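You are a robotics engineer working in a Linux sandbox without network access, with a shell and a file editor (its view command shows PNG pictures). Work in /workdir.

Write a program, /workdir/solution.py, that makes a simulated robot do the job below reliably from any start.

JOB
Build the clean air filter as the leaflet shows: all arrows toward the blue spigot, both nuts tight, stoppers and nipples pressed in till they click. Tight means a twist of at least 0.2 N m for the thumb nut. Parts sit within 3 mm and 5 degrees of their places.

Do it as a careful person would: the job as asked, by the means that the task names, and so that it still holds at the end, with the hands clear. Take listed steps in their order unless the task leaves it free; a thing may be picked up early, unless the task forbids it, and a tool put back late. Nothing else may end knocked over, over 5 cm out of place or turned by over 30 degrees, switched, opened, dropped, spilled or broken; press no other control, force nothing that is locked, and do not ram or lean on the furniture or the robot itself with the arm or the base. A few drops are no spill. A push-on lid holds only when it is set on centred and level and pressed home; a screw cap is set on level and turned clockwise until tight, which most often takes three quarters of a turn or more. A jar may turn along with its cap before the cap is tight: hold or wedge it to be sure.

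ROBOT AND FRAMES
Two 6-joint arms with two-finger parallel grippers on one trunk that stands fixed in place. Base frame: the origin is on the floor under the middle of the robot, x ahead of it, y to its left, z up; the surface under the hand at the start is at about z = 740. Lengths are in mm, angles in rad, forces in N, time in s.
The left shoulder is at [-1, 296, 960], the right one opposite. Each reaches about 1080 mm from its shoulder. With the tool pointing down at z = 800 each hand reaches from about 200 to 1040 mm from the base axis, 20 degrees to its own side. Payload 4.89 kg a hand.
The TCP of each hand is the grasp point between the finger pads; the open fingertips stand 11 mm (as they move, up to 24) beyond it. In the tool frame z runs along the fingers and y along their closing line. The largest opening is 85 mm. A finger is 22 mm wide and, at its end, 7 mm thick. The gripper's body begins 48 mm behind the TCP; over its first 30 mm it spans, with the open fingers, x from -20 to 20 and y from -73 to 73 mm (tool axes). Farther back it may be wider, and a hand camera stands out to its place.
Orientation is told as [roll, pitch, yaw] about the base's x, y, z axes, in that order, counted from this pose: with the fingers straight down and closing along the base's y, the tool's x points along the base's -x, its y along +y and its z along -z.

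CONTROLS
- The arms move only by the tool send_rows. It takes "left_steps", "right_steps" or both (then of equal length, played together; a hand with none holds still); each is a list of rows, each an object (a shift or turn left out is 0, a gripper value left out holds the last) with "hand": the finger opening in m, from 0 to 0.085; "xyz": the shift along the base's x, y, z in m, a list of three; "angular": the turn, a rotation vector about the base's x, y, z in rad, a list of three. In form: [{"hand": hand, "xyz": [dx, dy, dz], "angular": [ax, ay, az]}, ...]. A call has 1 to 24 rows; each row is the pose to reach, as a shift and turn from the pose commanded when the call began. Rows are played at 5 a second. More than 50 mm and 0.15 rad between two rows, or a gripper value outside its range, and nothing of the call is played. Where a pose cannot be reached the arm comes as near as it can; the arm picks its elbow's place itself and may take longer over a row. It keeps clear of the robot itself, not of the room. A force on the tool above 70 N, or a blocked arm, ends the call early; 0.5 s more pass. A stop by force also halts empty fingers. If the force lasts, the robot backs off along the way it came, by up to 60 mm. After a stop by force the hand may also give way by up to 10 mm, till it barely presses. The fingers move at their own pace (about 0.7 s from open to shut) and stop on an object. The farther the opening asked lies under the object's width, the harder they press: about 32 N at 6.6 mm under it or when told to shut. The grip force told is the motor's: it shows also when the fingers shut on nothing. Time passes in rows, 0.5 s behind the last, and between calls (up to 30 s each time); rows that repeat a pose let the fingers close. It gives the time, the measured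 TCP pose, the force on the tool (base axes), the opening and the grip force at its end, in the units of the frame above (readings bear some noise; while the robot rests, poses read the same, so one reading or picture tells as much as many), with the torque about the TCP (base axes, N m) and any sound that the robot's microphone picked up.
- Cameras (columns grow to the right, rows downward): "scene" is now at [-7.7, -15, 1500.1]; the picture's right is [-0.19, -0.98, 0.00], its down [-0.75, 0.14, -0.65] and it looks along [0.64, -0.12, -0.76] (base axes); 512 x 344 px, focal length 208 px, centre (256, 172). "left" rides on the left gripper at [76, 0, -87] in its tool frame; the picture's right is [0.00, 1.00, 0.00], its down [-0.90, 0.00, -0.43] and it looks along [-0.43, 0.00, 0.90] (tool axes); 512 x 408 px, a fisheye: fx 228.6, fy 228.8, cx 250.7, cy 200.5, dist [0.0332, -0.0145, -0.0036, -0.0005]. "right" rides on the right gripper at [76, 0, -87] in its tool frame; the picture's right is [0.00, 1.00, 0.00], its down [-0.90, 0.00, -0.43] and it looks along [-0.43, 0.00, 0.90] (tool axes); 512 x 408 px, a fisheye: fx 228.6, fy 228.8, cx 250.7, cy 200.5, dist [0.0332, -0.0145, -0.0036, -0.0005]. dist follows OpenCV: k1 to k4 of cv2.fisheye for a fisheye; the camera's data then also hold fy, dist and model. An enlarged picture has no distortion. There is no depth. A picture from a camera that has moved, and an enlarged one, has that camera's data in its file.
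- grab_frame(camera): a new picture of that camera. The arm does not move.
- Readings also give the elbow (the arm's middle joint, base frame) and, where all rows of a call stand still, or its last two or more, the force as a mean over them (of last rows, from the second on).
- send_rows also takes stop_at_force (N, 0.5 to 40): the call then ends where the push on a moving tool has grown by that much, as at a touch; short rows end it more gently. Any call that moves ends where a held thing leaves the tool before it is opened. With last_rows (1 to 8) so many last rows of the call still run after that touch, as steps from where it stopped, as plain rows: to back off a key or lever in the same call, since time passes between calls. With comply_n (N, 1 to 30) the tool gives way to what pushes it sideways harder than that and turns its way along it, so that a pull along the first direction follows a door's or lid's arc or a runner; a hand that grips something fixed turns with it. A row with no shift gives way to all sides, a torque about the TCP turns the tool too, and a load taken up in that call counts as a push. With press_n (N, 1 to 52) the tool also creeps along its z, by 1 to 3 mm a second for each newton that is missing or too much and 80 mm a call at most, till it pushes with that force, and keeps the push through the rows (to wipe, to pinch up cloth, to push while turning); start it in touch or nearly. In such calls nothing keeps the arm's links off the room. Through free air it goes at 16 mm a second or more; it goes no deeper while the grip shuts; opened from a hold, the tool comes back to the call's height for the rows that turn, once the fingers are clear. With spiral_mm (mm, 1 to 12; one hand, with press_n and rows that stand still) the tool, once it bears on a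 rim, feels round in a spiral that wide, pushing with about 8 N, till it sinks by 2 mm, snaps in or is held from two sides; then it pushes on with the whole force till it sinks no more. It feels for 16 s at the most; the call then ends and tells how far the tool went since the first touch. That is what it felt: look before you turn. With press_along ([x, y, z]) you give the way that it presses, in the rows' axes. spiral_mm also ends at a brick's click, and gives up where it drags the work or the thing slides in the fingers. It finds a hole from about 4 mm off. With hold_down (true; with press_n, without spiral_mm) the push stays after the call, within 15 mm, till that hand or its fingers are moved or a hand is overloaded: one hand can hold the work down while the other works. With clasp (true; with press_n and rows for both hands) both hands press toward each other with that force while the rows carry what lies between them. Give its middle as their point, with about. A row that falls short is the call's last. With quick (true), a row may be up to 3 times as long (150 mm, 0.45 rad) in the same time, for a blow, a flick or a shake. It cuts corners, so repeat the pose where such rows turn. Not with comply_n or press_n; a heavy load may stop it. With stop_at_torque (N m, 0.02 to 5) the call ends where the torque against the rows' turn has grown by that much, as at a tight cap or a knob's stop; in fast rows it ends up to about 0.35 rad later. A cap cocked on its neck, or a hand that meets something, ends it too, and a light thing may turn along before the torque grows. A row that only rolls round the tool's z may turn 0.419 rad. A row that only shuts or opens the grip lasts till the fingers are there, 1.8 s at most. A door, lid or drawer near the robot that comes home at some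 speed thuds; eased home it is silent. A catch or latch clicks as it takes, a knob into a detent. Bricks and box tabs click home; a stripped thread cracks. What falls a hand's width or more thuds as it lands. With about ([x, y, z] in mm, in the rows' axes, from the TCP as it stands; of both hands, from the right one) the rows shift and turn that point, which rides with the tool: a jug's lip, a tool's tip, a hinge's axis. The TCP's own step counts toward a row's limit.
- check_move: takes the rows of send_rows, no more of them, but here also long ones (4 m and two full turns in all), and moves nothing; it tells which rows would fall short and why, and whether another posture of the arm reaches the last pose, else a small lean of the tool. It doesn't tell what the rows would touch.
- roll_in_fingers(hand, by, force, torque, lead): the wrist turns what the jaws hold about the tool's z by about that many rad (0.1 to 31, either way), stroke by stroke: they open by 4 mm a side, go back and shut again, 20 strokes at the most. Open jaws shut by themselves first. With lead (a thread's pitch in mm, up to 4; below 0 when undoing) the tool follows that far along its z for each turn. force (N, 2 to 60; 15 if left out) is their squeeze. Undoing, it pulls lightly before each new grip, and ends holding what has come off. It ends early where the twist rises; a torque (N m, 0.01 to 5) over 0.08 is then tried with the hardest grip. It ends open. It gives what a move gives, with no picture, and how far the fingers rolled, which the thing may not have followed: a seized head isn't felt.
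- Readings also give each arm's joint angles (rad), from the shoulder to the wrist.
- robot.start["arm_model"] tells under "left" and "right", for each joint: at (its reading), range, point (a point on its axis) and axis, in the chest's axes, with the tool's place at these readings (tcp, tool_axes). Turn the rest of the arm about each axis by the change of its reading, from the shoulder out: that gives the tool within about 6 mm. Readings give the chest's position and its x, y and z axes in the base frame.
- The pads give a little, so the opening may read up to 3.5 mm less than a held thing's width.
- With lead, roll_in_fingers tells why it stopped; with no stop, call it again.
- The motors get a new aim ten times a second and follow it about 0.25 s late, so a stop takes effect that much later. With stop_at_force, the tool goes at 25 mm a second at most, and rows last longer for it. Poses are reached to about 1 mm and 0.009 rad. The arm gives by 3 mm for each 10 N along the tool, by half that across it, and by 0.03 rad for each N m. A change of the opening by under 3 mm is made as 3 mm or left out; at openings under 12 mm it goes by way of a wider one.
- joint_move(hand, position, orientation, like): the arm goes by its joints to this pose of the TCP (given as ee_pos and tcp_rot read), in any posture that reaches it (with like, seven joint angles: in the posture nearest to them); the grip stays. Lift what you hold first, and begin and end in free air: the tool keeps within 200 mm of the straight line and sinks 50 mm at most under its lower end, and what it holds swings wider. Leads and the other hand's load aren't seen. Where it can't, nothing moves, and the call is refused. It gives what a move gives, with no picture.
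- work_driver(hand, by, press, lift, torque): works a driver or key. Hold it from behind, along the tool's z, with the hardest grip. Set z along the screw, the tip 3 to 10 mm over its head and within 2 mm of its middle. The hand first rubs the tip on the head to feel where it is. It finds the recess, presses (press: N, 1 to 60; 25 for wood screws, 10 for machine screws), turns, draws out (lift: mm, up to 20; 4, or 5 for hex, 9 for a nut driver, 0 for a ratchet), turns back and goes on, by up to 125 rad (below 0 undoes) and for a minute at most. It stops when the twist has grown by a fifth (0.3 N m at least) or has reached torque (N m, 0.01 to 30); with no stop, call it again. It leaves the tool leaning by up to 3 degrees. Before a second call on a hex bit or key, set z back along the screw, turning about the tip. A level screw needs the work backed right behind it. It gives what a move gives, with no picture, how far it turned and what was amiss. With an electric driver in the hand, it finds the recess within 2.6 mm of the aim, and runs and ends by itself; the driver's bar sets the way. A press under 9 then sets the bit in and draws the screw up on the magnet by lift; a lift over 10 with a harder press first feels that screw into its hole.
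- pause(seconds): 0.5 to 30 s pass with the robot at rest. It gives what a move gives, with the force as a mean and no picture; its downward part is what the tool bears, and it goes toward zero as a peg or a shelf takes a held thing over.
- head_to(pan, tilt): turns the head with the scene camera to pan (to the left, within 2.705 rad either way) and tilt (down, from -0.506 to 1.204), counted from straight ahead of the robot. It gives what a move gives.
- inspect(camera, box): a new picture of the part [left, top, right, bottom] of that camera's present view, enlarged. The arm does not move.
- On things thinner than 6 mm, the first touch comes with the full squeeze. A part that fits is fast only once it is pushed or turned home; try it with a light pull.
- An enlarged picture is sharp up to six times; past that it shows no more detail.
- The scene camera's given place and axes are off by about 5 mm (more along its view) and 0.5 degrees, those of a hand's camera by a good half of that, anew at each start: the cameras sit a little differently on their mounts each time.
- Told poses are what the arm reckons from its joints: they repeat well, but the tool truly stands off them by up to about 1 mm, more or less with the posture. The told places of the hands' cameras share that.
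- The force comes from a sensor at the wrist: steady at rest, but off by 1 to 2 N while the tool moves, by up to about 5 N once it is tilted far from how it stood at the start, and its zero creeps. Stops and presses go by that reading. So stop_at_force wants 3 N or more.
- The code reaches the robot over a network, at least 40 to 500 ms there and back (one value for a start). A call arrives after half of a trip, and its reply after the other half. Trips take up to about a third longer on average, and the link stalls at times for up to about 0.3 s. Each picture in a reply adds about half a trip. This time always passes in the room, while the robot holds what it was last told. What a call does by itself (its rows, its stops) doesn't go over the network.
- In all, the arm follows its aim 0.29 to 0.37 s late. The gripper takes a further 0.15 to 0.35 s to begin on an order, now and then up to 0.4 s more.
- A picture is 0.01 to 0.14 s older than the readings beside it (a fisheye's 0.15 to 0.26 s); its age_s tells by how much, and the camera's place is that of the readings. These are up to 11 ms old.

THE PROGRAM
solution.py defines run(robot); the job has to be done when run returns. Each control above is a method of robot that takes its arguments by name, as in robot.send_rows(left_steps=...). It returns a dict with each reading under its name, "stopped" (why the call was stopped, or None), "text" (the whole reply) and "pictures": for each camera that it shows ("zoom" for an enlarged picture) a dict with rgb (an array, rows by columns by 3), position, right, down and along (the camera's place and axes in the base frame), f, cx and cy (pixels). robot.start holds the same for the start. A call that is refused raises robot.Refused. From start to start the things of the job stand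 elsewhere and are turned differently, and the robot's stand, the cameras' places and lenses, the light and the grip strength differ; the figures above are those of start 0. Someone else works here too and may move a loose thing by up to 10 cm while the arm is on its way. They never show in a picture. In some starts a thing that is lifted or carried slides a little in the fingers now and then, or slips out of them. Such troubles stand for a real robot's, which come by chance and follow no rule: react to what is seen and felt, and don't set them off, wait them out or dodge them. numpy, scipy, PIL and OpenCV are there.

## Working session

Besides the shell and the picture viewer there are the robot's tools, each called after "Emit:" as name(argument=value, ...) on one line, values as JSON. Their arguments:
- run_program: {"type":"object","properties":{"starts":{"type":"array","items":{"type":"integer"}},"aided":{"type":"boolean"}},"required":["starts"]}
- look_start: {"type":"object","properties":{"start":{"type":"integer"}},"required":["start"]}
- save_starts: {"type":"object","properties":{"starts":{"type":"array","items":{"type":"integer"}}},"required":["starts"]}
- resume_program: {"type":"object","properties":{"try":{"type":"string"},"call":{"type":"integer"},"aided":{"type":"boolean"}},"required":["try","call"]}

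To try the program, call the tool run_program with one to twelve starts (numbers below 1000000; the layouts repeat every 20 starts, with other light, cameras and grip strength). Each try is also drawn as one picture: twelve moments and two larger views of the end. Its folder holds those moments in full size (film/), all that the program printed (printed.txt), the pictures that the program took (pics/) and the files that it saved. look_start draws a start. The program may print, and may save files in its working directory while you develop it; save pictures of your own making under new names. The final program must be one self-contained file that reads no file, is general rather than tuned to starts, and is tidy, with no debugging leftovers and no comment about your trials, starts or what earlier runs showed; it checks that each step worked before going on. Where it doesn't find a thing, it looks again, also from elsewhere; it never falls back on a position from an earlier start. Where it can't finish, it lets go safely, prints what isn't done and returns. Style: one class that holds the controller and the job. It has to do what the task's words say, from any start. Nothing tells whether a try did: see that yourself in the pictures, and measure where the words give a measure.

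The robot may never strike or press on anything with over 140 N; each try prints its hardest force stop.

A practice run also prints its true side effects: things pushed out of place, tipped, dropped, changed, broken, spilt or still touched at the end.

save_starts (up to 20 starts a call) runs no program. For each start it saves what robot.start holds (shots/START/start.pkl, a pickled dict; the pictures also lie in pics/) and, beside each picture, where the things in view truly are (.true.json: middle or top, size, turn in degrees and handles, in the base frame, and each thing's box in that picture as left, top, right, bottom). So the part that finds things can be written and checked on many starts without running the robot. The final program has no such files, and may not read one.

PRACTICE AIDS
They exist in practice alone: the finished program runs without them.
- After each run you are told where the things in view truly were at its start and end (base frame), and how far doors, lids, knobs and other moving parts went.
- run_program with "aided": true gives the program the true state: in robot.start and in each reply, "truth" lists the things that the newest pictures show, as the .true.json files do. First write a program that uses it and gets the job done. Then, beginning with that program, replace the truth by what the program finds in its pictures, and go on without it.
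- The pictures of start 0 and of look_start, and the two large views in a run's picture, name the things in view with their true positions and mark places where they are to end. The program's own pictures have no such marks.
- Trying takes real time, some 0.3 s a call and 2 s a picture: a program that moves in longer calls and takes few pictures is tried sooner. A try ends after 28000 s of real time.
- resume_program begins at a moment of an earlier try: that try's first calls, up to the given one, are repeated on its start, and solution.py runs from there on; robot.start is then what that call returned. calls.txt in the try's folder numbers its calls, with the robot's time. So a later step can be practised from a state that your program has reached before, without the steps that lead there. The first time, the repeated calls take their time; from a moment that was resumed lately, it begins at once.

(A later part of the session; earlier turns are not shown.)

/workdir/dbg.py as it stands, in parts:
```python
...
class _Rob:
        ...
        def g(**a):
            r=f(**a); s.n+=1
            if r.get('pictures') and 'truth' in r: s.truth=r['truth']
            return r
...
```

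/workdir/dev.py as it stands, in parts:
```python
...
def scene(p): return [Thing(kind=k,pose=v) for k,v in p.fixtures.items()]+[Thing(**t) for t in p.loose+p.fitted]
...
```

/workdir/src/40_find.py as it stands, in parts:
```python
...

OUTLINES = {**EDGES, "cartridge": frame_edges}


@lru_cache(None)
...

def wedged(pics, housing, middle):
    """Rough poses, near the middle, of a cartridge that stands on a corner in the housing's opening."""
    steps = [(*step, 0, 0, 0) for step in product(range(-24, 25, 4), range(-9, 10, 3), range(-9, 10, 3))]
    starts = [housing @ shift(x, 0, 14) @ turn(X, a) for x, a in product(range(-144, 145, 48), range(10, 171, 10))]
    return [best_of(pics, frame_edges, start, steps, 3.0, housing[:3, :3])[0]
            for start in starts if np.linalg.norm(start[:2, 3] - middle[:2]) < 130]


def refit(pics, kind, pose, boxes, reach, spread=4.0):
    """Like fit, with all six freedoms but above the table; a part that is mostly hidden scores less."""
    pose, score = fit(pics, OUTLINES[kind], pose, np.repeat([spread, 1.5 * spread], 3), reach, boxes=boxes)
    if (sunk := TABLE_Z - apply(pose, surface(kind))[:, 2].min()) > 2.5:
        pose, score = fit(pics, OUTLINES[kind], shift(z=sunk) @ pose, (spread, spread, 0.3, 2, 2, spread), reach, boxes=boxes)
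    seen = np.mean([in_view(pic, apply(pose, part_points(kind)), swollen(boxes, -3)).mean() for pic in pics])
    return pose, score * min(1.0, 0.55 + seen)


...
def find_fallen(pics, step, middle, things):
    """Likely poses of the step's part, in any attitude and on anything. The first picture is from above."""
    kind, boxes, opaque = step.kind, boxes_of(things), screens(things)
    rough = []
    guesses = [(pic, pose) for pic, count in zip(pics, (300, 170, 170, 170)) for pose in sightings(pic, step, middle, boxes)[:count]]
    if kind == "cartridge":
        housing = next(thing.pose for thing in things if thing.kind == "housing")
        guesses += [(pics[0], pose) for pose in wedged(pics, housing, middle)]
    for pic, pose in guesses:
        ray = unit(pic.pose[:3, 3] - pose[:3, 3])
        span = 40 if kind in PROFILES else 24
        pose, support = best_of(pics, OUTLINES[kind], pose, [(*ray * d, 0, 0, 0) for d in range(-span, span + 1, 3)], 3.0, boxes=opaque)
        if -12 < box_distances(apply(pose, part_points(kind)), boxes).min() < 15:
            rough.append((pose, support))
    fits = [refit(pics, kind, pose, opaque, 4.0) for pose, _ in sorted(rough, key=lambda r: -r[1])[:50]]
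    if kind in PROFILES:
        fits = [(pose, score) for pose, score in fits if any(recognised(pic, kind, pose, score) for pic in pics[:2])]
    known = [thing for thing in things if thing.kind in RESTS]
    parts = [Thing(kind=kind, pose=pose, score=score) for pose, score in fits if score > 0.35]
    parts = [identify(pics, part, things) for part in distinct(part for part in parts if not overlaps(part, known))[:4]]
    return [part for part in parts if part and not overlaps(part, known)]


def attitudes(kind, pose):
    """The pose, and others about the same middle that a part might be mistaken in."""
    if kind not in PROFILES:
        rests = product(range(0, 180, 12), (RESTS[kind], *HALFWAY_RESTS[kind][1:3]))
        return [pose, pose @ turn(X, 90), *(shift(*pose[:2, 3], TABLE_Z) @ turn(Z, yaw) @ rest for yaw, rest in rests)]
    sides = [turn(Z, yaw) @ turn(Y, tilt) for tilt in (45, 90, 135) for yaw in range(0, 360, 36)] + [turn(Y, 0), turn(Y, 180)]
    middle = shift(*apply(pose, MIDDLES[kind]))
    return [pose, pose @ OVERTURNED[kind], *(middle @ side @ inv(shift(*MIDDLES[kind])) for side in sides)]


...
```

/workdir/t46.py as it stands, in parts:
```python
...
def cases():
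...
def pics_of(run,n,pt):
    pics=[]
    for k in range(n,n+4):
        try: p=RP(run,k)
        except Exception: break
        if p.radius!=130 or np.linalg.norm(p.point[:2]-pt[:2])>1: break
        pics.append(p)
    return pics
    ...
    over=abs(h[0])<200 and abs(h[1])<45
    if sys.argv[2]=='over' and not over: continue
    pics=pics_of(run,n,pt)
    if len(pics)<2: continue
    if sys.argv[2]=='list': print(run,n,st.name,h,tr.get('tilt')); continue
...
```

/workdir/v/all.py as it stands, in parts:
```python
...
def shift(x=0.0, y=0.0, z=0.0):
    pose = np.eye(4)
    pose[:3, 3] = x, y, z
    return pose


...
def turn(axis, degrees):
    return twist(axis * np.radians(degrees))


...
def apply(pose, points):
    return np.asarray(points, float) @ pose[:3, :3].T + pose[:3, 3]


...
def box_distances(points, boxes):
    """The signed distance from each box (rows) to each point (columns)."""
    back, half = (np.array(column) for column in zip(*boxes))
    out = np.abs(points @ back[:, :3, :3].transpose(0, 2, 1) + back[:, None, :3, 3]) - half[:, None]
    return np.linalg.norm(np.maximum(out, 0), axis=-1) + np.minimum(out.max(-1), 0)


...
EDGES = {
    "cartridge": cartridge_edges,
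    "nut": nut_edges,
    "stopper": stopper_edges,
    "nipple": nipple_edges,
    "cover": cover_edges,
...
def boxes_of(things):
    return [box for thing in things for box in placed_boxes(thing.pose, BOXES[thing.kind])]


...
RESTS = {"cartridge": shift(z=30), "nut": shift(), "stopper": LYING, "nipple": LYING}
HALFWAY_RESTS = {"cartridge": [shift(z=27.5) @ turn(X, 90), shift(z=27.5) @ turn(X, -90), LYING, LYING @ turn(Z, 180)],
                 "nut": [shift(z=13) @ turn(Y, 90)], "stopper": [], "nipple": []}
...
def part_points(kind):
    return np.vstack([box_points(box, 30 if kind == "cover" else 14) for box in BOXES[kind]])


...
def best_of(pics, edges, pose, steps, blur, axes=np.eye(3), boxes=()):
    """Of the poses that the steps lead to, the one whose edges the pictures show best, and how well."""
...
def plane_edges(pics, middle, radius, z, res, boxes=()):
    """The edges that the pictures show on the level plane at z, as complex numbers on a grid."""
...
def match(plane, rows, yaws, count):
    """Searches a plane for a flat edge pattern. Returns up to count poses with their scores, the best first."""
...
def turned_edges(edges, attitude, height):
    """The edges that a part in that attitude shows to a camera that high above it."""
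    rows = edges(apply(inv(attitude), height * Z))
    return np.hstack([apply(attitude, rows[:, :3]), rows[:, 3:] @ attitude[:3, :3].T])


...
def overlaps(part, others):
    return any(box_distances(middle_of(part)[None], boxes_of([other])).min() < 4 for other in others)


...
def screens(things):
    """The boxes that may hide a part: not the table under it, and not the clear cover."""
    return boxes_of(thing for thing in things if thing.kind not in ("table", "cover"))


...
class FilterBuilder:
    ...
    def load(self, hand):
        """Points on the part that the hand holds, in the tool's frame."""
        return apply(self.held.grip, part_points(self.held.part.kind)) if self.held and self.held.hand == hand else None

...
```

```bash
cd /workdir && cat > t51.py <<'E'
import sys
from t46 import *
want=sys.argv[4].split(',')
for i,(run,n,pt,st,c,tr,h) in enumerate(cases()):
    if f'{run[-3:]}:{n}' not in want: continue
    pics=pics_of(run,n,pt); things=scene(pics[0]); boxes=boxes_of(things); opaque=screens(things); kind='cartridge'
    rough=pickle.load(open(f'v/rough_{run[-3:]}_{n}.pkl','rb'))
    known=[t for t in things if t.kind in RESTS]
    ok=[r for r in rough if -12<r[2]<15]
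    print(run,n,'dist of true',[round(r[2]) for r in ok if np.linalg.norm(r[0][:3,3]-c)<6])
    for name,key in (('plain',lambda r:-r[1]),('pen',lambda r:-r[1]-0.015*min(r[2]+2,0))):
        o=sorted([r for r in ok if not overlaps(Thing(kind=kind,pose=r[0]),known)],key=key)
        print('  ',name,len(o),[j for j,r in enumerate(o) if np.linalg.norm(r[0][:3,3]-c)<10][:6])
    H=pics[0].fixtures['housing']; t=time.time()
    for rest in (RESTS["cartridge"], *HALFWAY_RESTS["cartridge"][1:3]):
        rows = turned_edges(frame_edges, rest, 2000); height = 2 * rest[2, 3]
        plane = plane_edges(pics, pt, 150, H[2, 3] + height, 1.5)
        G=[(shift(z=-height) @ guess @ rest,s) for guess, s in match(plane, rows[rows[:, 2] > height - 1], range(0, 180, 5), 8)]
        print('   level',height,[(round(float(s),2),round(np.linalg.norm(g[:3,3]-c))) for g,s in G])
    print(time.time()-t)
E
(python t51.py 0 all 18 714:58,907:81 > v/c0.txt 2>&1 & python t51.py 1 all 18 903:44,907:109 > v/c1.txt 2>&1; wait); cat v/c0.txt v/c1.txt | cut -c1-160
```

```text
018_start714 58 dist of true [-2, 1]
   plain 463 [59, 100, 104, 108, 116, 131]
   pen 463 [10, 23, 24, 26, 33, 57]
   level 60.0 [(0.28, 104), (0.27, 163), (0.26, 109), (0.26, 107), (0.24, 91), (0.24, 112), (0.23, 188), (0.22, 198)]
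   level 55.0 [(0.2, 74), (0.2, 107), (0.19, 163), (0.19, 89), (0.18, 69), (0.17, 189), (0.16, 194), (0.16, 189)]
   level 16.0 [(0.23, 177), (0.21, 97), (0.19, 80), (0.18, 93), (0.18, 112), (0.17, 86), (0.17, 77), (0.16, 76)]
0.44287729263305664
020_start907 81 dist of true []
   plain 394 [172, 192, 196, 198, 208, 210]
   pen 394 [76, 125, 138, 146, 162, 175]
   level 60.0 [(0.32, 176), (0.3, 173), (0.29, 159), (0.28, 180), (0.28, 173), (0.27, 182), (0.25, 180), (0.25, 143)]
   level 55.0 [(0.21, 172), (0.21, 149), (0.21, 144), (0.21, 146), (0.2, 183), (0.2, 175), (0.2, 149), (0.19, 154)]
   level 16.0 [(0.26, 142), (0.24, 110), (0.23, 125), (0.23, 41), (0.23, 52), (0.22, 2), (0.22, 161), (0.2, 73)]
0.47040343284606934
020_start903 44 dist of true [-1, -1, -3, -1, 0, -1, 0]
   plain 487 [55, 56, 67, 68, 70, 71]
   pen 487 [16, 17, 20, 21, 23, 24]
   level 60.0 [(0.31, 120), (0.3, 124), (0.29, 205), (0.27, 181), (0.27, 210), (0.25, 182), (0.24, 187), (0.23, 127)]
   level 55.0 [(0.27, 207), (0.25, 203), (0.2, 185), (0.19, 218), (0.19, 180), (0.17, 185), (0.17, 161), (0.17, 129)]
   level 16.0 [(0.26, 182), (0.24, 167), (0.24, 81), (0.23, 108), (0.23, 151), (0.23, 156), (0.22, 99), (0.22, 92)]
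0.4167633056640625
020_start907 109 dist of true [-4]
   plain 386 [151, 172, 181, 203, 217, 267]
   pen 386 [83, 125, 142, 171, 203, 237]
   level 60.0 [(0.32, 205), (0.29, 202), (0.28, 231), (0.28, 212), (0.27, 228), (0.27, 203), (0.24, 174), (0.24, 193)]
   level 55.0 [(0.28, 203), (0.23, 205), (0.23, 208), (0.21, 176), (0.21, 194), (0.2, 154), (0.19, 190), (0.19, 200)]
   level 16.0 [(0.27, 1), (0.26, 144), (0.26, 111), (0.26, 129), (0.25, 45), (0.24, 54), (0.24, 162), (0.22, 174)]
0.4474372863769531
```

```bash
cd /workdir && python - <<'E'
def sub(f,a,b):
    s=open(f).read(); assert s.count(a)==1,(f,a,s.count(a)); open(f,'w').write(s.replace(a,b))
s=open('src/40_find.py').read()
a=s.index('def wedged('); b=s.index('def refit(')
s=s[:a]+'''def on_housing(pics, housing, middle):
    """Rough poses, near the middle, of a cartridge that stands on a corner in the housing's opening or rests on its top."""
    steps = [(*step, 0, 0, 0) for step in product(range(-24, 25, 4), range(-9, 10, 3), range(-9, 10, 3))]
    starts = [housing @ shift(x, 0, 14) @ turn(X, a) for x, a in product(range(-144, 145, 48), range(10, 171, 10))]
    guesses = [best_of(pics, frame_edges, start, steps, 3.0, housing[:3, :3])[0]
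               for start in starts if np.linalg.norm(start[:2, 3] - middle[:2]) < 130]
    for rest in CARTRIDGE_RESTS:
        rows, height = turned_edges(frame_edges, rest, 2000), 2 * rest[2, 3]
        plane = plane_edges(pics, middle, 130, housing[2, 3] + height, 1.5)
        guesses += [shift(z=-height) @ guess @ rest for guess, _ in match(plane, rows[rows[:, 2] > height - 1], range(0, 180, 4), 12)]
    return guesses


'''+s[b:]
open('src/40_find.py','w').write(s)
sub('src/40_find.py','wedged(pics, housing, middle)]','on_housing(pics, housing, middle)]')
sub('src/40_find.py','''OUTLINES = {**EDGES, "cartridge": frame_edges}
''','''OUTLINES = {**EDGES, "cartridge": frame_edges}
CARTRIDGE_RESTS = (RESTS["cartridge"], *HALFWAY_RESTS["cartridge"][1:3])
''')
sub('src/40_find.py','product(range(0, 180, 12), (RESTS[kind], *HALFWAY_RESTS[kind][1:3]))','product(range(0, 180, 12), CARTRIDGE_RESTS)')
sub('src/40_find.py','''        if -12 < box_distances(apply(pose, part_points(kind)), boxes).min() < 15:
            rough.append((pose, support))
''','''        gap = box_distances(apply(pose, part_points(kind)), boxes).min()
        if -12 < gap < 15 and not overlaps(Thing(kind=kind, pose=pose), known):
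            rough.append((pose, support + 0.015 * min(gap + 2, 0)))
''')
sub('src/40_find.py','''    known = [thing for thing in things if thing.kind in RESTS]
''','')
sub('src/40_find.py','''    rough = []
    guesses''','''    known, rough = [thing for thing in things if thing.kind in RESTS], []
    guesses''')
sub('src/40_find.py','key=lambda r: -r[1])[:50]]','key=lambda r: -r[1])[:60]]')
s=open('t46.py').read().replace("    if sys.argv[2]=='over' and not over: continue\n","    if sys.argv[2]=='over' and not over: continue\n    if sys.argv[2]=='near' and not (abs(h[0])<230 and abs(h[1])<90): continue\n"); open('t46.py','w').write(s)
E
sed -n '/^def find_fallen/,/^def attitudes/p' src/40_find.py
(python t46.py 0 near 10 > v/b0.txt 2>&1 &  sleep 2; python t46.py 1 near 10 > v/b1.txt 2>&1; wait); sort v/b0.txt v/b1.txt
```

```text
def find_fallen(pics, step, middle, things):
    """Likely poses of the step's part, in any attitude and on anything. The first picture is from above."""
    kind, boxes, opaque = step.kind, boxes_of(things), screens(things)
    known, rough = [thing for thing in things if thing.kind in RESTS], []
    guesses = [(pic, pose) for pic, count in zip(pics, (300, 170, 170, 170)) for pose in sightings(pic, step, middle, boxes)[:count]]
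    if kind == "cartridge":
        housing = next(thing.pose for thing in things if thing.kind == "housing")
        guesses += [(pics[0], pose) for pose in on_housing(pics, housing, middle)]
    for pic, pose in guesses:
        ray = unit(pic.pose[:3, 3] - pose[:3, 3])
        span = 40 if kind in PROFILES else 24
        pose, support = best_of(pics, OUTLINES[kind], pose, [(*ray * d, 0, 0, 0) for d in range(-span, span + 1, 3)], 3.0, boxes=opaque)
        gap = box_distances(apply(pose, part_points(kind)), boxes).min()
        if -12 < gap < 15 and not overlaps(Thing(kind=kind, pose=pose), known):
            rough.append((pose, support + 0.015 * min(gap + 2, 0)))
    fits = [refit(pics, kind, pose, opaque, 4.0) for pose, _ in sorted(rough, key=lambda r: -r[1])[:60]]
    if kind in PROFILES:
        fits = [(pose, score) for pose, score in fits if any(recognised(pic, kind, pose, score) for pic in pics[:2])]
    parts = [Thing(kind=kind, pose=pose, score=score) for pose, score in fits if score > 0.35]
    parts = [identify(pics, part, things) for part in distinct(part for part in parts if not overlaps(part, known))[:4]]
    return [part for part in parts if part and not overlaps(part, known)]


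def attitudes(kind, pose):
Still running in the background as job /tmp/bash_jobs.1000/d988c1c5f007 (pid 11359).
```

```bash
cd /workdir && sort v/b0.txt v/b1.txt | cut -c1-200; cat /tmp/bash_jobs.1000/d988c1c5f007/stderr | tail -5; ls; wc -l src/*
```

```text
015 408 43 fine c [-44.  -4.   9.] 90 OK 0.91 others 1 115s
015 412 36 coarse [-127.    1.   30.] 0 OK 0.81 others 0 118s
018 714 58 mesh g [ 53. -70. -28.] 74 OK 0.76 others 0 108s
018 717 49 absolu [-84. -65. -55.] 91 OK 0.93 others 0 114s
019 801 61 mesh g [39.  0. 17.] 49 OK 0.73 others 0 116s
019 801 81 mesh g [39.  0. 17.] 49 OK 0.74 others 0 104s
019 806 80 mesh g [-128.  -79.  -51.] 75 OK 0.79 others 0 117s
019 808 48 medium [174. -61. -38.] 23 OK 0.85 others 0 101s
019 810 130 medium [-20.  69. -56.] 81 MISS others 0 88s
019 810 37 medium [-22.  69. -56.] 81 OK 0.89 others 0 103s
020 902 85 flow s [ -3.  71. -56.] 98 OK 0.92 others 0 117s
020 903 44 carbon [ 95. -74. -27.] 34 MISS others 0 105s
020 903 77 carbon [ 95. -74. -27.] 34 OK 0.61 others 0 103s
020 905 46 mesh g [100.  79. -60.] 90 OK 0.68 others 0 113s
020 907 109 carbon [72.  1.  9.] 90 OK 0.75 others 0 96s
020 907 81 carbon [72.  1.  9.] 90 OK 0.73 others 0 98s
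020 914 63 safety [186. -12.  31.] 0 OK 0.85 others 0 96s
020 915 51 carbon [ 73.  88. -60.] 90 OK 0.79 others 0 110s
020 917 35 coarse [-110.   80.  -60.] 90 OK 0.89 others 0 94s
020 919 83 flow s [106.  -2.   9.] 90 OK 0.93 others 0 103s
base.py
build.sh
cmp.py
dbg.py
dev.py
exp.py
g.py
kin.py
lay.py
main.py
main_cover.py
main_drop.py
main_plain.py
main_std.py
meas.py
mos.py
pics
room.py
room2.py
runs
sheet.py
shots
solution.py
src
src_018
src_019
start0
stats.py
t1.py
t10.py
t11.py
t12.py
t13.py
t14.py
t15.py
t16.py
t17.py
t18.py
t19.py
t2.py
t20.py
t21.py
t22.py
t23.py
t24.py
t25.py
t26.py
t27.py
t28.py
t29.py
t3.py
t30.py
t31.py
t32.py
t33.py
t34.py
t35.py
t36.py
t37.py
t38.py
t39.py
t4.py
t40.py
t41.py
t42.py
t43.py
t44.py
t45.py
t46.py
t47.py
t48.py
t49.py
t5.py
t50.py
t51.py
t6.py
t7.py
t8.py
t9.py
tv.py
v
  124 src/10_geom.py
  187 src/20_models.py
  146 src/25_arm.py
  198 src/30_vision.py
  359 src/40_find.py
  193 src/45_grasps.py
  253 src/50_control.py
  406 src/60_job.py
    4 src/90_run.py
 1870 total
```

```bash
cd /workdir && cat build.sh main_std.py && cat src/10_geom.py src/20_models.py
```

```text
#!/bin/sh
# no argument: development build with logging; "final": the plain program
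cd /workdir
if [ "$1" = final ]; then cat src/*.py | grep -v 'self\.note' > solution.py; else cat src/[1-8]*.py dbg.py main.py > solution.py; fi
python -c "import ast;ast.parse(open('solution.py').read())"; wc -l solution.py
DROP={}
def run(robot):
    b=Dbg(robot); b.drop=dict(DROP); b.rng=np.random.default_rng(int(robot.start['pictures']['left']['rgb'][200:210,250].sum()))
    try: b.build()
    except Exception: b.p(_tb.format_exc()); print(_tb.format_exc()[-400:])
    b.p('END t',b.state['time_s'],'fitted',len(b.fitted),'cpu',_time.process_time())
"""Builds the clean air filter: eight cartridges, the cover, two nuts, three stoppers and two nipples.

Parts are found by fitting their edges to the hand cameras' pictures. Every grasp and every move is
first tried on a model of the arms and the room. Lengths are in mm; poses are 4 x 4 matrices.
"""
from contextlib import suppress
from functools import lru_cache
from itertools import product
from types import SimpleNamespace as Thing

import cv2
import numpy as np
from scipy import fft
from scipy.optimize import linear_sum_assignment
from scipy.spatial.transform import Rotation

X, Y, Z = np.eye(3)
TABLE_Z = 740.0
CRUISE_Z = 862.0
PATIENCE_S = 2000.0
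TOOL_DOWN = np.diag([-1.0, 1.0, -1.0, 1.0])


# ---------------------------------------------------------------- poses

def shift(x=0.0, y=0.0, z=0.0):
    pose = np.eye(4)
    pose[:3, 3] = x, y, z
    return pose


def twist(rotvec):
    pose = np.eye(4)
    pose[:3, :3] = cv2.Rodrigues(np.asarray(rotvec, float))[0]
    return pose


def turn(axis, degrees):
    return twist(axis * np.radians(degrees))


def swing(a, b):
    """The shortest turn, as a rotation vector, that takes the direction a to the direction b."""
    axis = np.cross(a, b)
    return unit(axis) * np.arctan2(np.linalg.norm(axis), a @ b)


def inv(pose):
    return np.linalg.inv(pose)


def apply(pose, points):
    return np.asarray(points, float) @ pose[:3, :3].T + pose[:3, 3]


def unit(v):
    return v / np.maximum(np.linalg.norm(v, axis=-1, keepdims=True), 1e-9)


def rotvec_between(a, b):
    return Rotation.from_matrix(b[:3, :3] @ a[:3, :3].T).as_rotvec()


def degrees_between(a, b):
    return np.degrees(np.linalg.norm(rotvec_between(a, b)))


def distance(a, b):
    return np.linalg.norm(a[:3, 3] - b[:3, 3])


def nudged(pose, step, axes=np.eye(3)):
    """The pose shifted by step[:3] and turned about its origin by step[3:] degrees, along the given axes."""
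    moved = pose.copy()
    moved[:3, :3] = cv2.Rodrigues(axes @ np.radians(step[3:]))[0] @ pose[:3, :3]
    moved[:3, 3] += axes @ step[:3]
    return moved


def swung(pose, a, b):
    """The pose turned about its origin, by the shortest turn from the direction a to the direction b."""
    return nudged(pose, np.r_[0, 0, 0, np.degrees(swing(a, b))])


# ---------------------------------------------------------------- boxes: (x0, x1, y0, y1, z0, z1) in a frame

def placed_boxes(pose, boxes):
    """A list of (inverse pose of the box's middle, half sizes)."""
    spans = np.reshape(boxes, (-1, 3, 2))
    back = inv(pose)
    return [(shift(*-span.mean(1)) @ back, np.abs(span[:, 1] - span[:, 0]) / 2) for span in spans]


def swollen(boxes, margin):
    return [(back, half + margin) for back, half in boxes]


def box_distances(points, boxes):
    """The signed distance from each box (rows) to each point (columns)."""
    back, half = (np.array(column) for column in zip(*boxes))
    out = np.abs(points @ back[:, :3, :3].transpose(0, 2, 1) + back[:, None, :3, 3]) - half[:, None]
    return np.linalg.norm(np.maximum(out, 0), axis=-1) + np.minimum(out.max(-1), 0)


def hidden(points, eye, boxes):
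    """Which points lie behind or inside one of the boxes, as seen from the eye."""
    covered = np.zeros(points.shape[:-1], bool)
    for back, half in boxes:
        start = apply(back, eye)
        ray = apply(back, points) - start + 1e-9
        a, b = (-half - start) / ray, (half - start) / ray
        near, far = np.minimum(a, b).max(-1), np.maximum(a, b).min(-1)
        covered |= (near < far) & (near < 1) & (far > 0)
    return covered


def box_points(box, step):
    """A grid of points on the surface of a box."""
    spans = np.reshape(box, (3, 2))
    lines = [np.linspace(a, b, int(np.ceil(abs(b - a) / step)) + 1) for a, b in spans]
    grid = np.array(list(product(*lines)))
    return grid[((grid == spans[:, 0]) | (grid == spans[:, 1])).any(1)]


# ---------------------------------------------------------------- edge models: rows of (point, tangent)

def polyline(corners, z, step, closed=True):
    corners = np.array([(*c, z)[:3] for c in corners], float)
    rows = []
    for a, b in zip(corners, np.roll(corners, -1, 0) if closed else corners[1:]):
        n = max(1, round(np.linalg.norm(b - a) / step))
        rows += [[*(a + (b - a) * (i + 0.5) / n), *unit(b - a)] for i in range(n)]
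    return np.array(rows)


def rectangle(half_x, half_y, z, step, x=0.0):
    return polyline([(x - half_x, -half_y), (x + half_x, -half_y), (x + half_x, half_y), (x - half_x, half_y)], z, step)


def circle(radius, z, step, x=0.0):
    a = np.linspace(0, 2 * np.pi, max(8, round(2 * np.pi * radius / step)), endpoint=False)
    return np.stack([x + radius * np.cos(a), radius * np.sin(a), 0 * a + z, -np.sin(a), np.cos(a), 0 * a], 1)


def cuboid_edges(half, eye, step):
    """The edges of a box about the origin that border a face turned toward the eye."""
    rows = []
    for axis, s, t in product(range(3), (-1, 1), (-1, 1)):
        i, j = (axis + 1) % 3, (axis + 2) % 3
        if s * eye[i] > half[i] or t * eye[j] > half[j]:
            ends = np.zeros((2, 3))
            ends[:, axis], ends[:, i], ends[:, j] = (1 - half[axis], half[axis] - 1), s * half[i], t * half[j]
            rows.append(polyline(ends, 0, step, closed=False))
    return np.vstack(rows)


def lathe_edges(profile, eye, faces=()):
    """The outline of a solid of revolution about z, and what shows of the circles on its faces.

    The profile and the faces list (z, radius); the profile from the bottom up.
    """
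    zs, rs = np.array(profile, float).T
    rows = [circle(r, z, 1.0) for z, r in profile]
    for (z0, r0), (z1, r1), side in ((a, b, s) for a, b in zip(profile, profile[1:]) for s in (-1, 1)):
        reach = np.hypot(*eye[:2])
        if z1 - z0 > 2 and reach > 2 * r0:
            a = np.arctan2(eye[1], eye[0]) + side * np.arccos(r0 / reach)
            ends = [(r * np.cos(a), r * np.sin(a), z) for z, r in ((z0, r0), (z1, r1))]
            rows.append(polyline(ends, 0, 0.5, closed=False))
    rim_count = sum(map(len, rows))
    rows = np.vstack(rows + [circle(r, z, 0.7) for z, r in faces])
    sight = unit(eye - rows[:, :3])[:, None]

    def pierced(depths, swell):
        probe = rows[:, None, :3] + sight * depths[:, None]
        return (np.hypot(probe[..., 0], probe[..., 1]) < np.interp(probe[..., 2], zs, rs, -9, -9) + swell).any(1)

    ahead, behind = pierced(np.arange(0.7, 40, 0.7), -0.1), pierced(-np.arange(2.0, 40, 0.7), -0.9)
    behind[rim_count:] = False
    return rows[~ahead & ~behind]


SLOTS = [-133.0 + 38 * k for k in range(8)]
STUDS = (-177.0, 177.0)
STOPPER_HOLES = (-114.0, -76.0, 114.0)
NIPPLE_HOLES = {"red": 38.0, "blue": 76.0}
CARTRIDGE_HALF = np.array([8.0, 27.5, 30.0])
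ARROW = [(-6.7, -17.8), (0, -17.8), (0, -23.6), (6.7, -15.2), (0, -6.8), (0, -12.6), (-6.7, -12.6)]
COVER_ARROW = [(-57.6, -2.7), (-43.8, -2.7), (-43.8, -8.7), (-29.5, 0), (-43.8, 8.7), (-43.8, 2.7), (-57.6, 2.7)]
STEM = [(-7.6, 2.8), (-6.3, 3.85), (-0.01, 3.85), (0, 7.85)]
STOPPER = STEM + [(12.8, 7.85), (13.8, 6.85)]
NIPPLE = STOPPER + [(13.81, 4), (19, 2.8), (19.01, 4), (24, 2.8), (24.01, 4), (29.2, 2.8)]
NUT = [(0, 8.1), (4.99, 8.1), (5, 12.45), (5.8, 13.2), (14.3, 13.2), (15, 12.6)]


def frame_edges(eye):
    """A cartridge's edges without the arrow, but with the window and the seams of its frame."""
    rows = [cuboid_edges(CARTRIDGE_HALF, eye, 2.5)]
    x, y = np.sign(eye[:2]) * CARTRIDGE_HALF[:2]
    if abs(unit(eye - x * X)[0]) > 0.3:
        rows.append(polyline([(x, -23.5, -26), (x, 23.5, -26), (x, 23.5, 26), (x, -23.5, 26)], 0, 4))
    if unit(eye - y * Y)[1] * np.sign(y) > 0.3:
        rows += [polyline([(-7, y), (7, y)], z, 2, closed=False) for z in (-26, 26)]
    return np.vstack(rows)


def cartridge_edges(eye):
    body = cuboid_edges(CARTRIDGE_HALF, eye, 2.0)
    return np.vstack([body, polyline(ARROW, 30, 0.7)]) if unit(eye - 30 * Z)[2] > 0.15 else body


def nut_edges(eye):
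    return lathe_edges(NUT, eye, [(15, 4.27)] if eye[2] > 7 else [(0, 4.15), (0, 8), (5, 12.45)])


def stopper_edges(eye):
    return lathe_edges(STOPPER[:-1], eye, STOPPER[-1:]) if unit(eye)[2] > 0.6 else lathe_edges(STOPPER, eye)


def nipple_edges(eye):
    return lathe_edges(NIPPLE, eye, [(29.2, 1.75), NIPPLE[-1], STOPPER[-1]] if unit(eye)[2] > 0.6 else [])


def cover_edges(eye=None):
    rings = [(u, r) for u in STUDS for r in (5.7, 8.0)]
    rings += [(u, r) for u in (*STOPPER_HOLES, *NIPPLE_HOLES.values()) for r in (5.3, 7.5)]
    rings += [(u, 12.6) for u in NIPPLE_HOLES.values()]
    gasket = [rectangle(190.5, 33, -6.5, 4), rectangle(185.2, 28.5, -7.8, 4)]
    return np.vstack([*(circle(r, 0, 1.5, u) for u, r in rings), polyline(COVER_ARROW, 0, 1.5), *gasket])


def housing_edges(eye=None):
    rows = [rectangle(192, 34, 0, 3), rectangle(162, 28.7, 0, 3)]
    return np.vstack(rows + [polyline([(u, -30), (u, 30)], 0, 2, closed=False) for u in (-192, -162, 162, 192)])


def block_edges(eye=None):
    return np.vstack([rectangle(100, 20, 0, 4)] + [circle(5, 0, 3, u) for u in (-80, -40, 0, 40, 80)])


# Frames: z is up in the finished filter and x is along the arrow. The origin is the middle of a cartridge,
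# the underside of a nut or of a plug's head, the middle of the top face of the housing, cover, block and
# table, and the middle of the leaflet's lower edge (x into its face, z up the sheet).
EDGES = {
    "cartridge": cartridge_edges,
    "nut": nut_edges,
    "stopper": stopper_edges,
    "nipple": nipple_edges,
    "cover": cover_edges,
    "housing": housing_edges,
    "block": block_edges,
    "table": lambda eye: rectangle(350, 500, 0, 10),
    "leaflet": lambda eye: polyline([(0, 210, 0), (0, -210, 0), (0, -210, 297), (0, 210, 297)], 0, 5),
}
BOXES = {
    "cartridge": [(-8, 8, -27.5, 27.5, -30, 30)],
    "nut": [(-13, 13, -13, 13, 0, 15)],
    "stopper": [(-8, 8, -8, 8, 0, 14), (-4, 4, -4, 4, -8, 0)],
    "nipple": [(-8, 8, -8, 8, 0, 14), (-4, 4, -4, 4, -8, 29)],
    "cover": [(-192, 192, -34, 34, -8, 0), (-18, 18, -7, 7, 0, 22)],
    "housing": [(-192, 192, 24.5, 34, -68, 0), (-192, 192, -34, -24.5, -68, 0), (-192, 192, -45, 45, -68, -60),
                (-192, -162, -34, 34, -68, 0), (162, 192, -34, 34, -68, 0), (-181, -173, -4, 4, 0, 18),
                (173, 181, -4, 4, 0, 18), (-214, -192, -13, 13, -43, -17), (192, 214, -13, 13, -43, -17)],
    "block": [(-100, 100, -20, 20, -16, 0)],
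    "leaflet": [(0, 150, -212, 212, -60, 300)],
    "table": [(-350, 350, -500, 500, -200, -2),  # its top, the walls to the right and behind, the cabinet
              (-2000, 900, -900, -510, -740, 1500), (355, 900, -900, 1500, -740, 1500), (-310, 400, 510, 1500, -740, 165)],
}


def boxes_of(things):
    return [box for thing in things for box in placed_boxes(thing.pose, BOXES[thing.kind])]


LARGE = ("housing", "cover", "block", "leaflet")
# How far above its seat a part is let go or begins to be turned, and how much higher it first meets the filter.
STANDOFF = {"cartridge": 0, "cover": 0, "nut": 7.3, "stopper": 3, "nipple": 3}
ENTRY = {"cartridge": 60, "cover": 17, "nut": 2, "stopper": 5, "nipple": 5}
PLUGS = ("stopper", "nipple")
PROFILES = {"nut": NUT, "stopper": STOPPER, "nipple": NIPPLE}
MIDDLES = {"cartridge": (0, 0, 0), "cover": (0, 0, 0), "nut": (0, 0, 10), "stopper": (0, 0, 7), "nipple": (0, 0, 7)}
OVERTURNED = {"nut": shift(z=15) @ turn(X, 180), "stopper": shift(z=14) @ turn(X, 180), "nipple": shift(z=14) @ turn(X, 180)}
# How a part usually rests on the table, the rests by way of which it is turned over, and those upside down.
LYING = shift(z=8) @ turn(Y, 90)
RESTS = {"cartridge": shift(z=30), "nut": shift(), "stopper": LYING, "nipple": LYING}
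HALFWAY_RESTS = {"cartridge": [shift(z=27.5) @ turn(X, 90), shift(z=27.5) @ turn(X, -90), LYING, LYING @ turn(Z, 180)],
                 "nut": [shift(z=13) @ turn(Y, 90)], "stopper": [], "nipple": []}
HEADSTANDS = {"cartridge": [shift(z=30) @ turn(X, 180)], "nut": [OVERTURNED["nut"]], "stopper": [OVERTURNED["stopper"]], "nipple": []}
RED_AND_BLUE = {"housing": [(-206, 0, -20), (206, 0, -20)], "cover": [(38, 10, 0), (76, 10, 0)]}
LETTER_HEIGHTS = {"MESH": 6.5, "CARBON": 4.5}

# The leaflet's steps: name, kind, seat in the housing's frame, and how the part looks. A look is the log of red
# and of blue over green, relative to the table's; how much lighter a cartridge's arrow is than its frame, or a
# small part than what is around it; and, for the two dark grey cartridges, how much the label reads as CARBON.
STEPS = [
    ("mesh guard", "cartridge", (SLOTS[0], 0, -30), (0.1, -0.08, 0.25, -0.3)),
    ("coarse cartridge", "cartridge", (SLOTS[1], 0, -30), (-0.3, 0.4, 0.25)),
    ("medium cartridge", "cartridge", (SLOTS[2], 0, -30), (-0.55, -0.6, 0.25)),
    ("fine cartridge", "cartridge", (SLOTS[3], 0, -30), (0.52, 0.0, -0.25)),
    ("carbon cartridge", "cartridge", (SLOTS[4], 0, -30), (0.1, -0.08, 0.25, 0.3)),
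    ("absolute cartridge", "cartridge", (SLOTS[5], 0, -30), (0.12, -0.12, -0.25)),
    ("safety cartridge", "cartridge", (SLOTS[6], 0, -30), (0.45, 0.47, 0.25)),
    ("flow straightener", "cartridge", (SLOTS[7], 0, -30), (0.26, -1.05, -0.25)),
    ("cover", "cover", (0, 0, 9), ()),
    *(("thumb nut", "nut", (u, 0, 9), (0.32, -0.84, 0.06)) for u in STUDS),
    *(("stopper", "stopper", (u, 0, 9), (0.1, -0.07, -0.25)) for u in STOPPER_HOLES),
    ("red nipple", "nipple", (NIPPLE_HOLES["red"], 0, 9), (1.15, -0.15, -0.2)),
    ("blue nipple", "nipple", (NIPPLE_HOLES["blue"], 0, 9), (-0.43, 0.47, -0.1)),
]
STEPS = [Thing(name=name, kind=kind, seat=shift(*seat), look=np.append(look, [np.nan] * (4 - len(look))))
         for name, kind, seat, look in STEPS]
```

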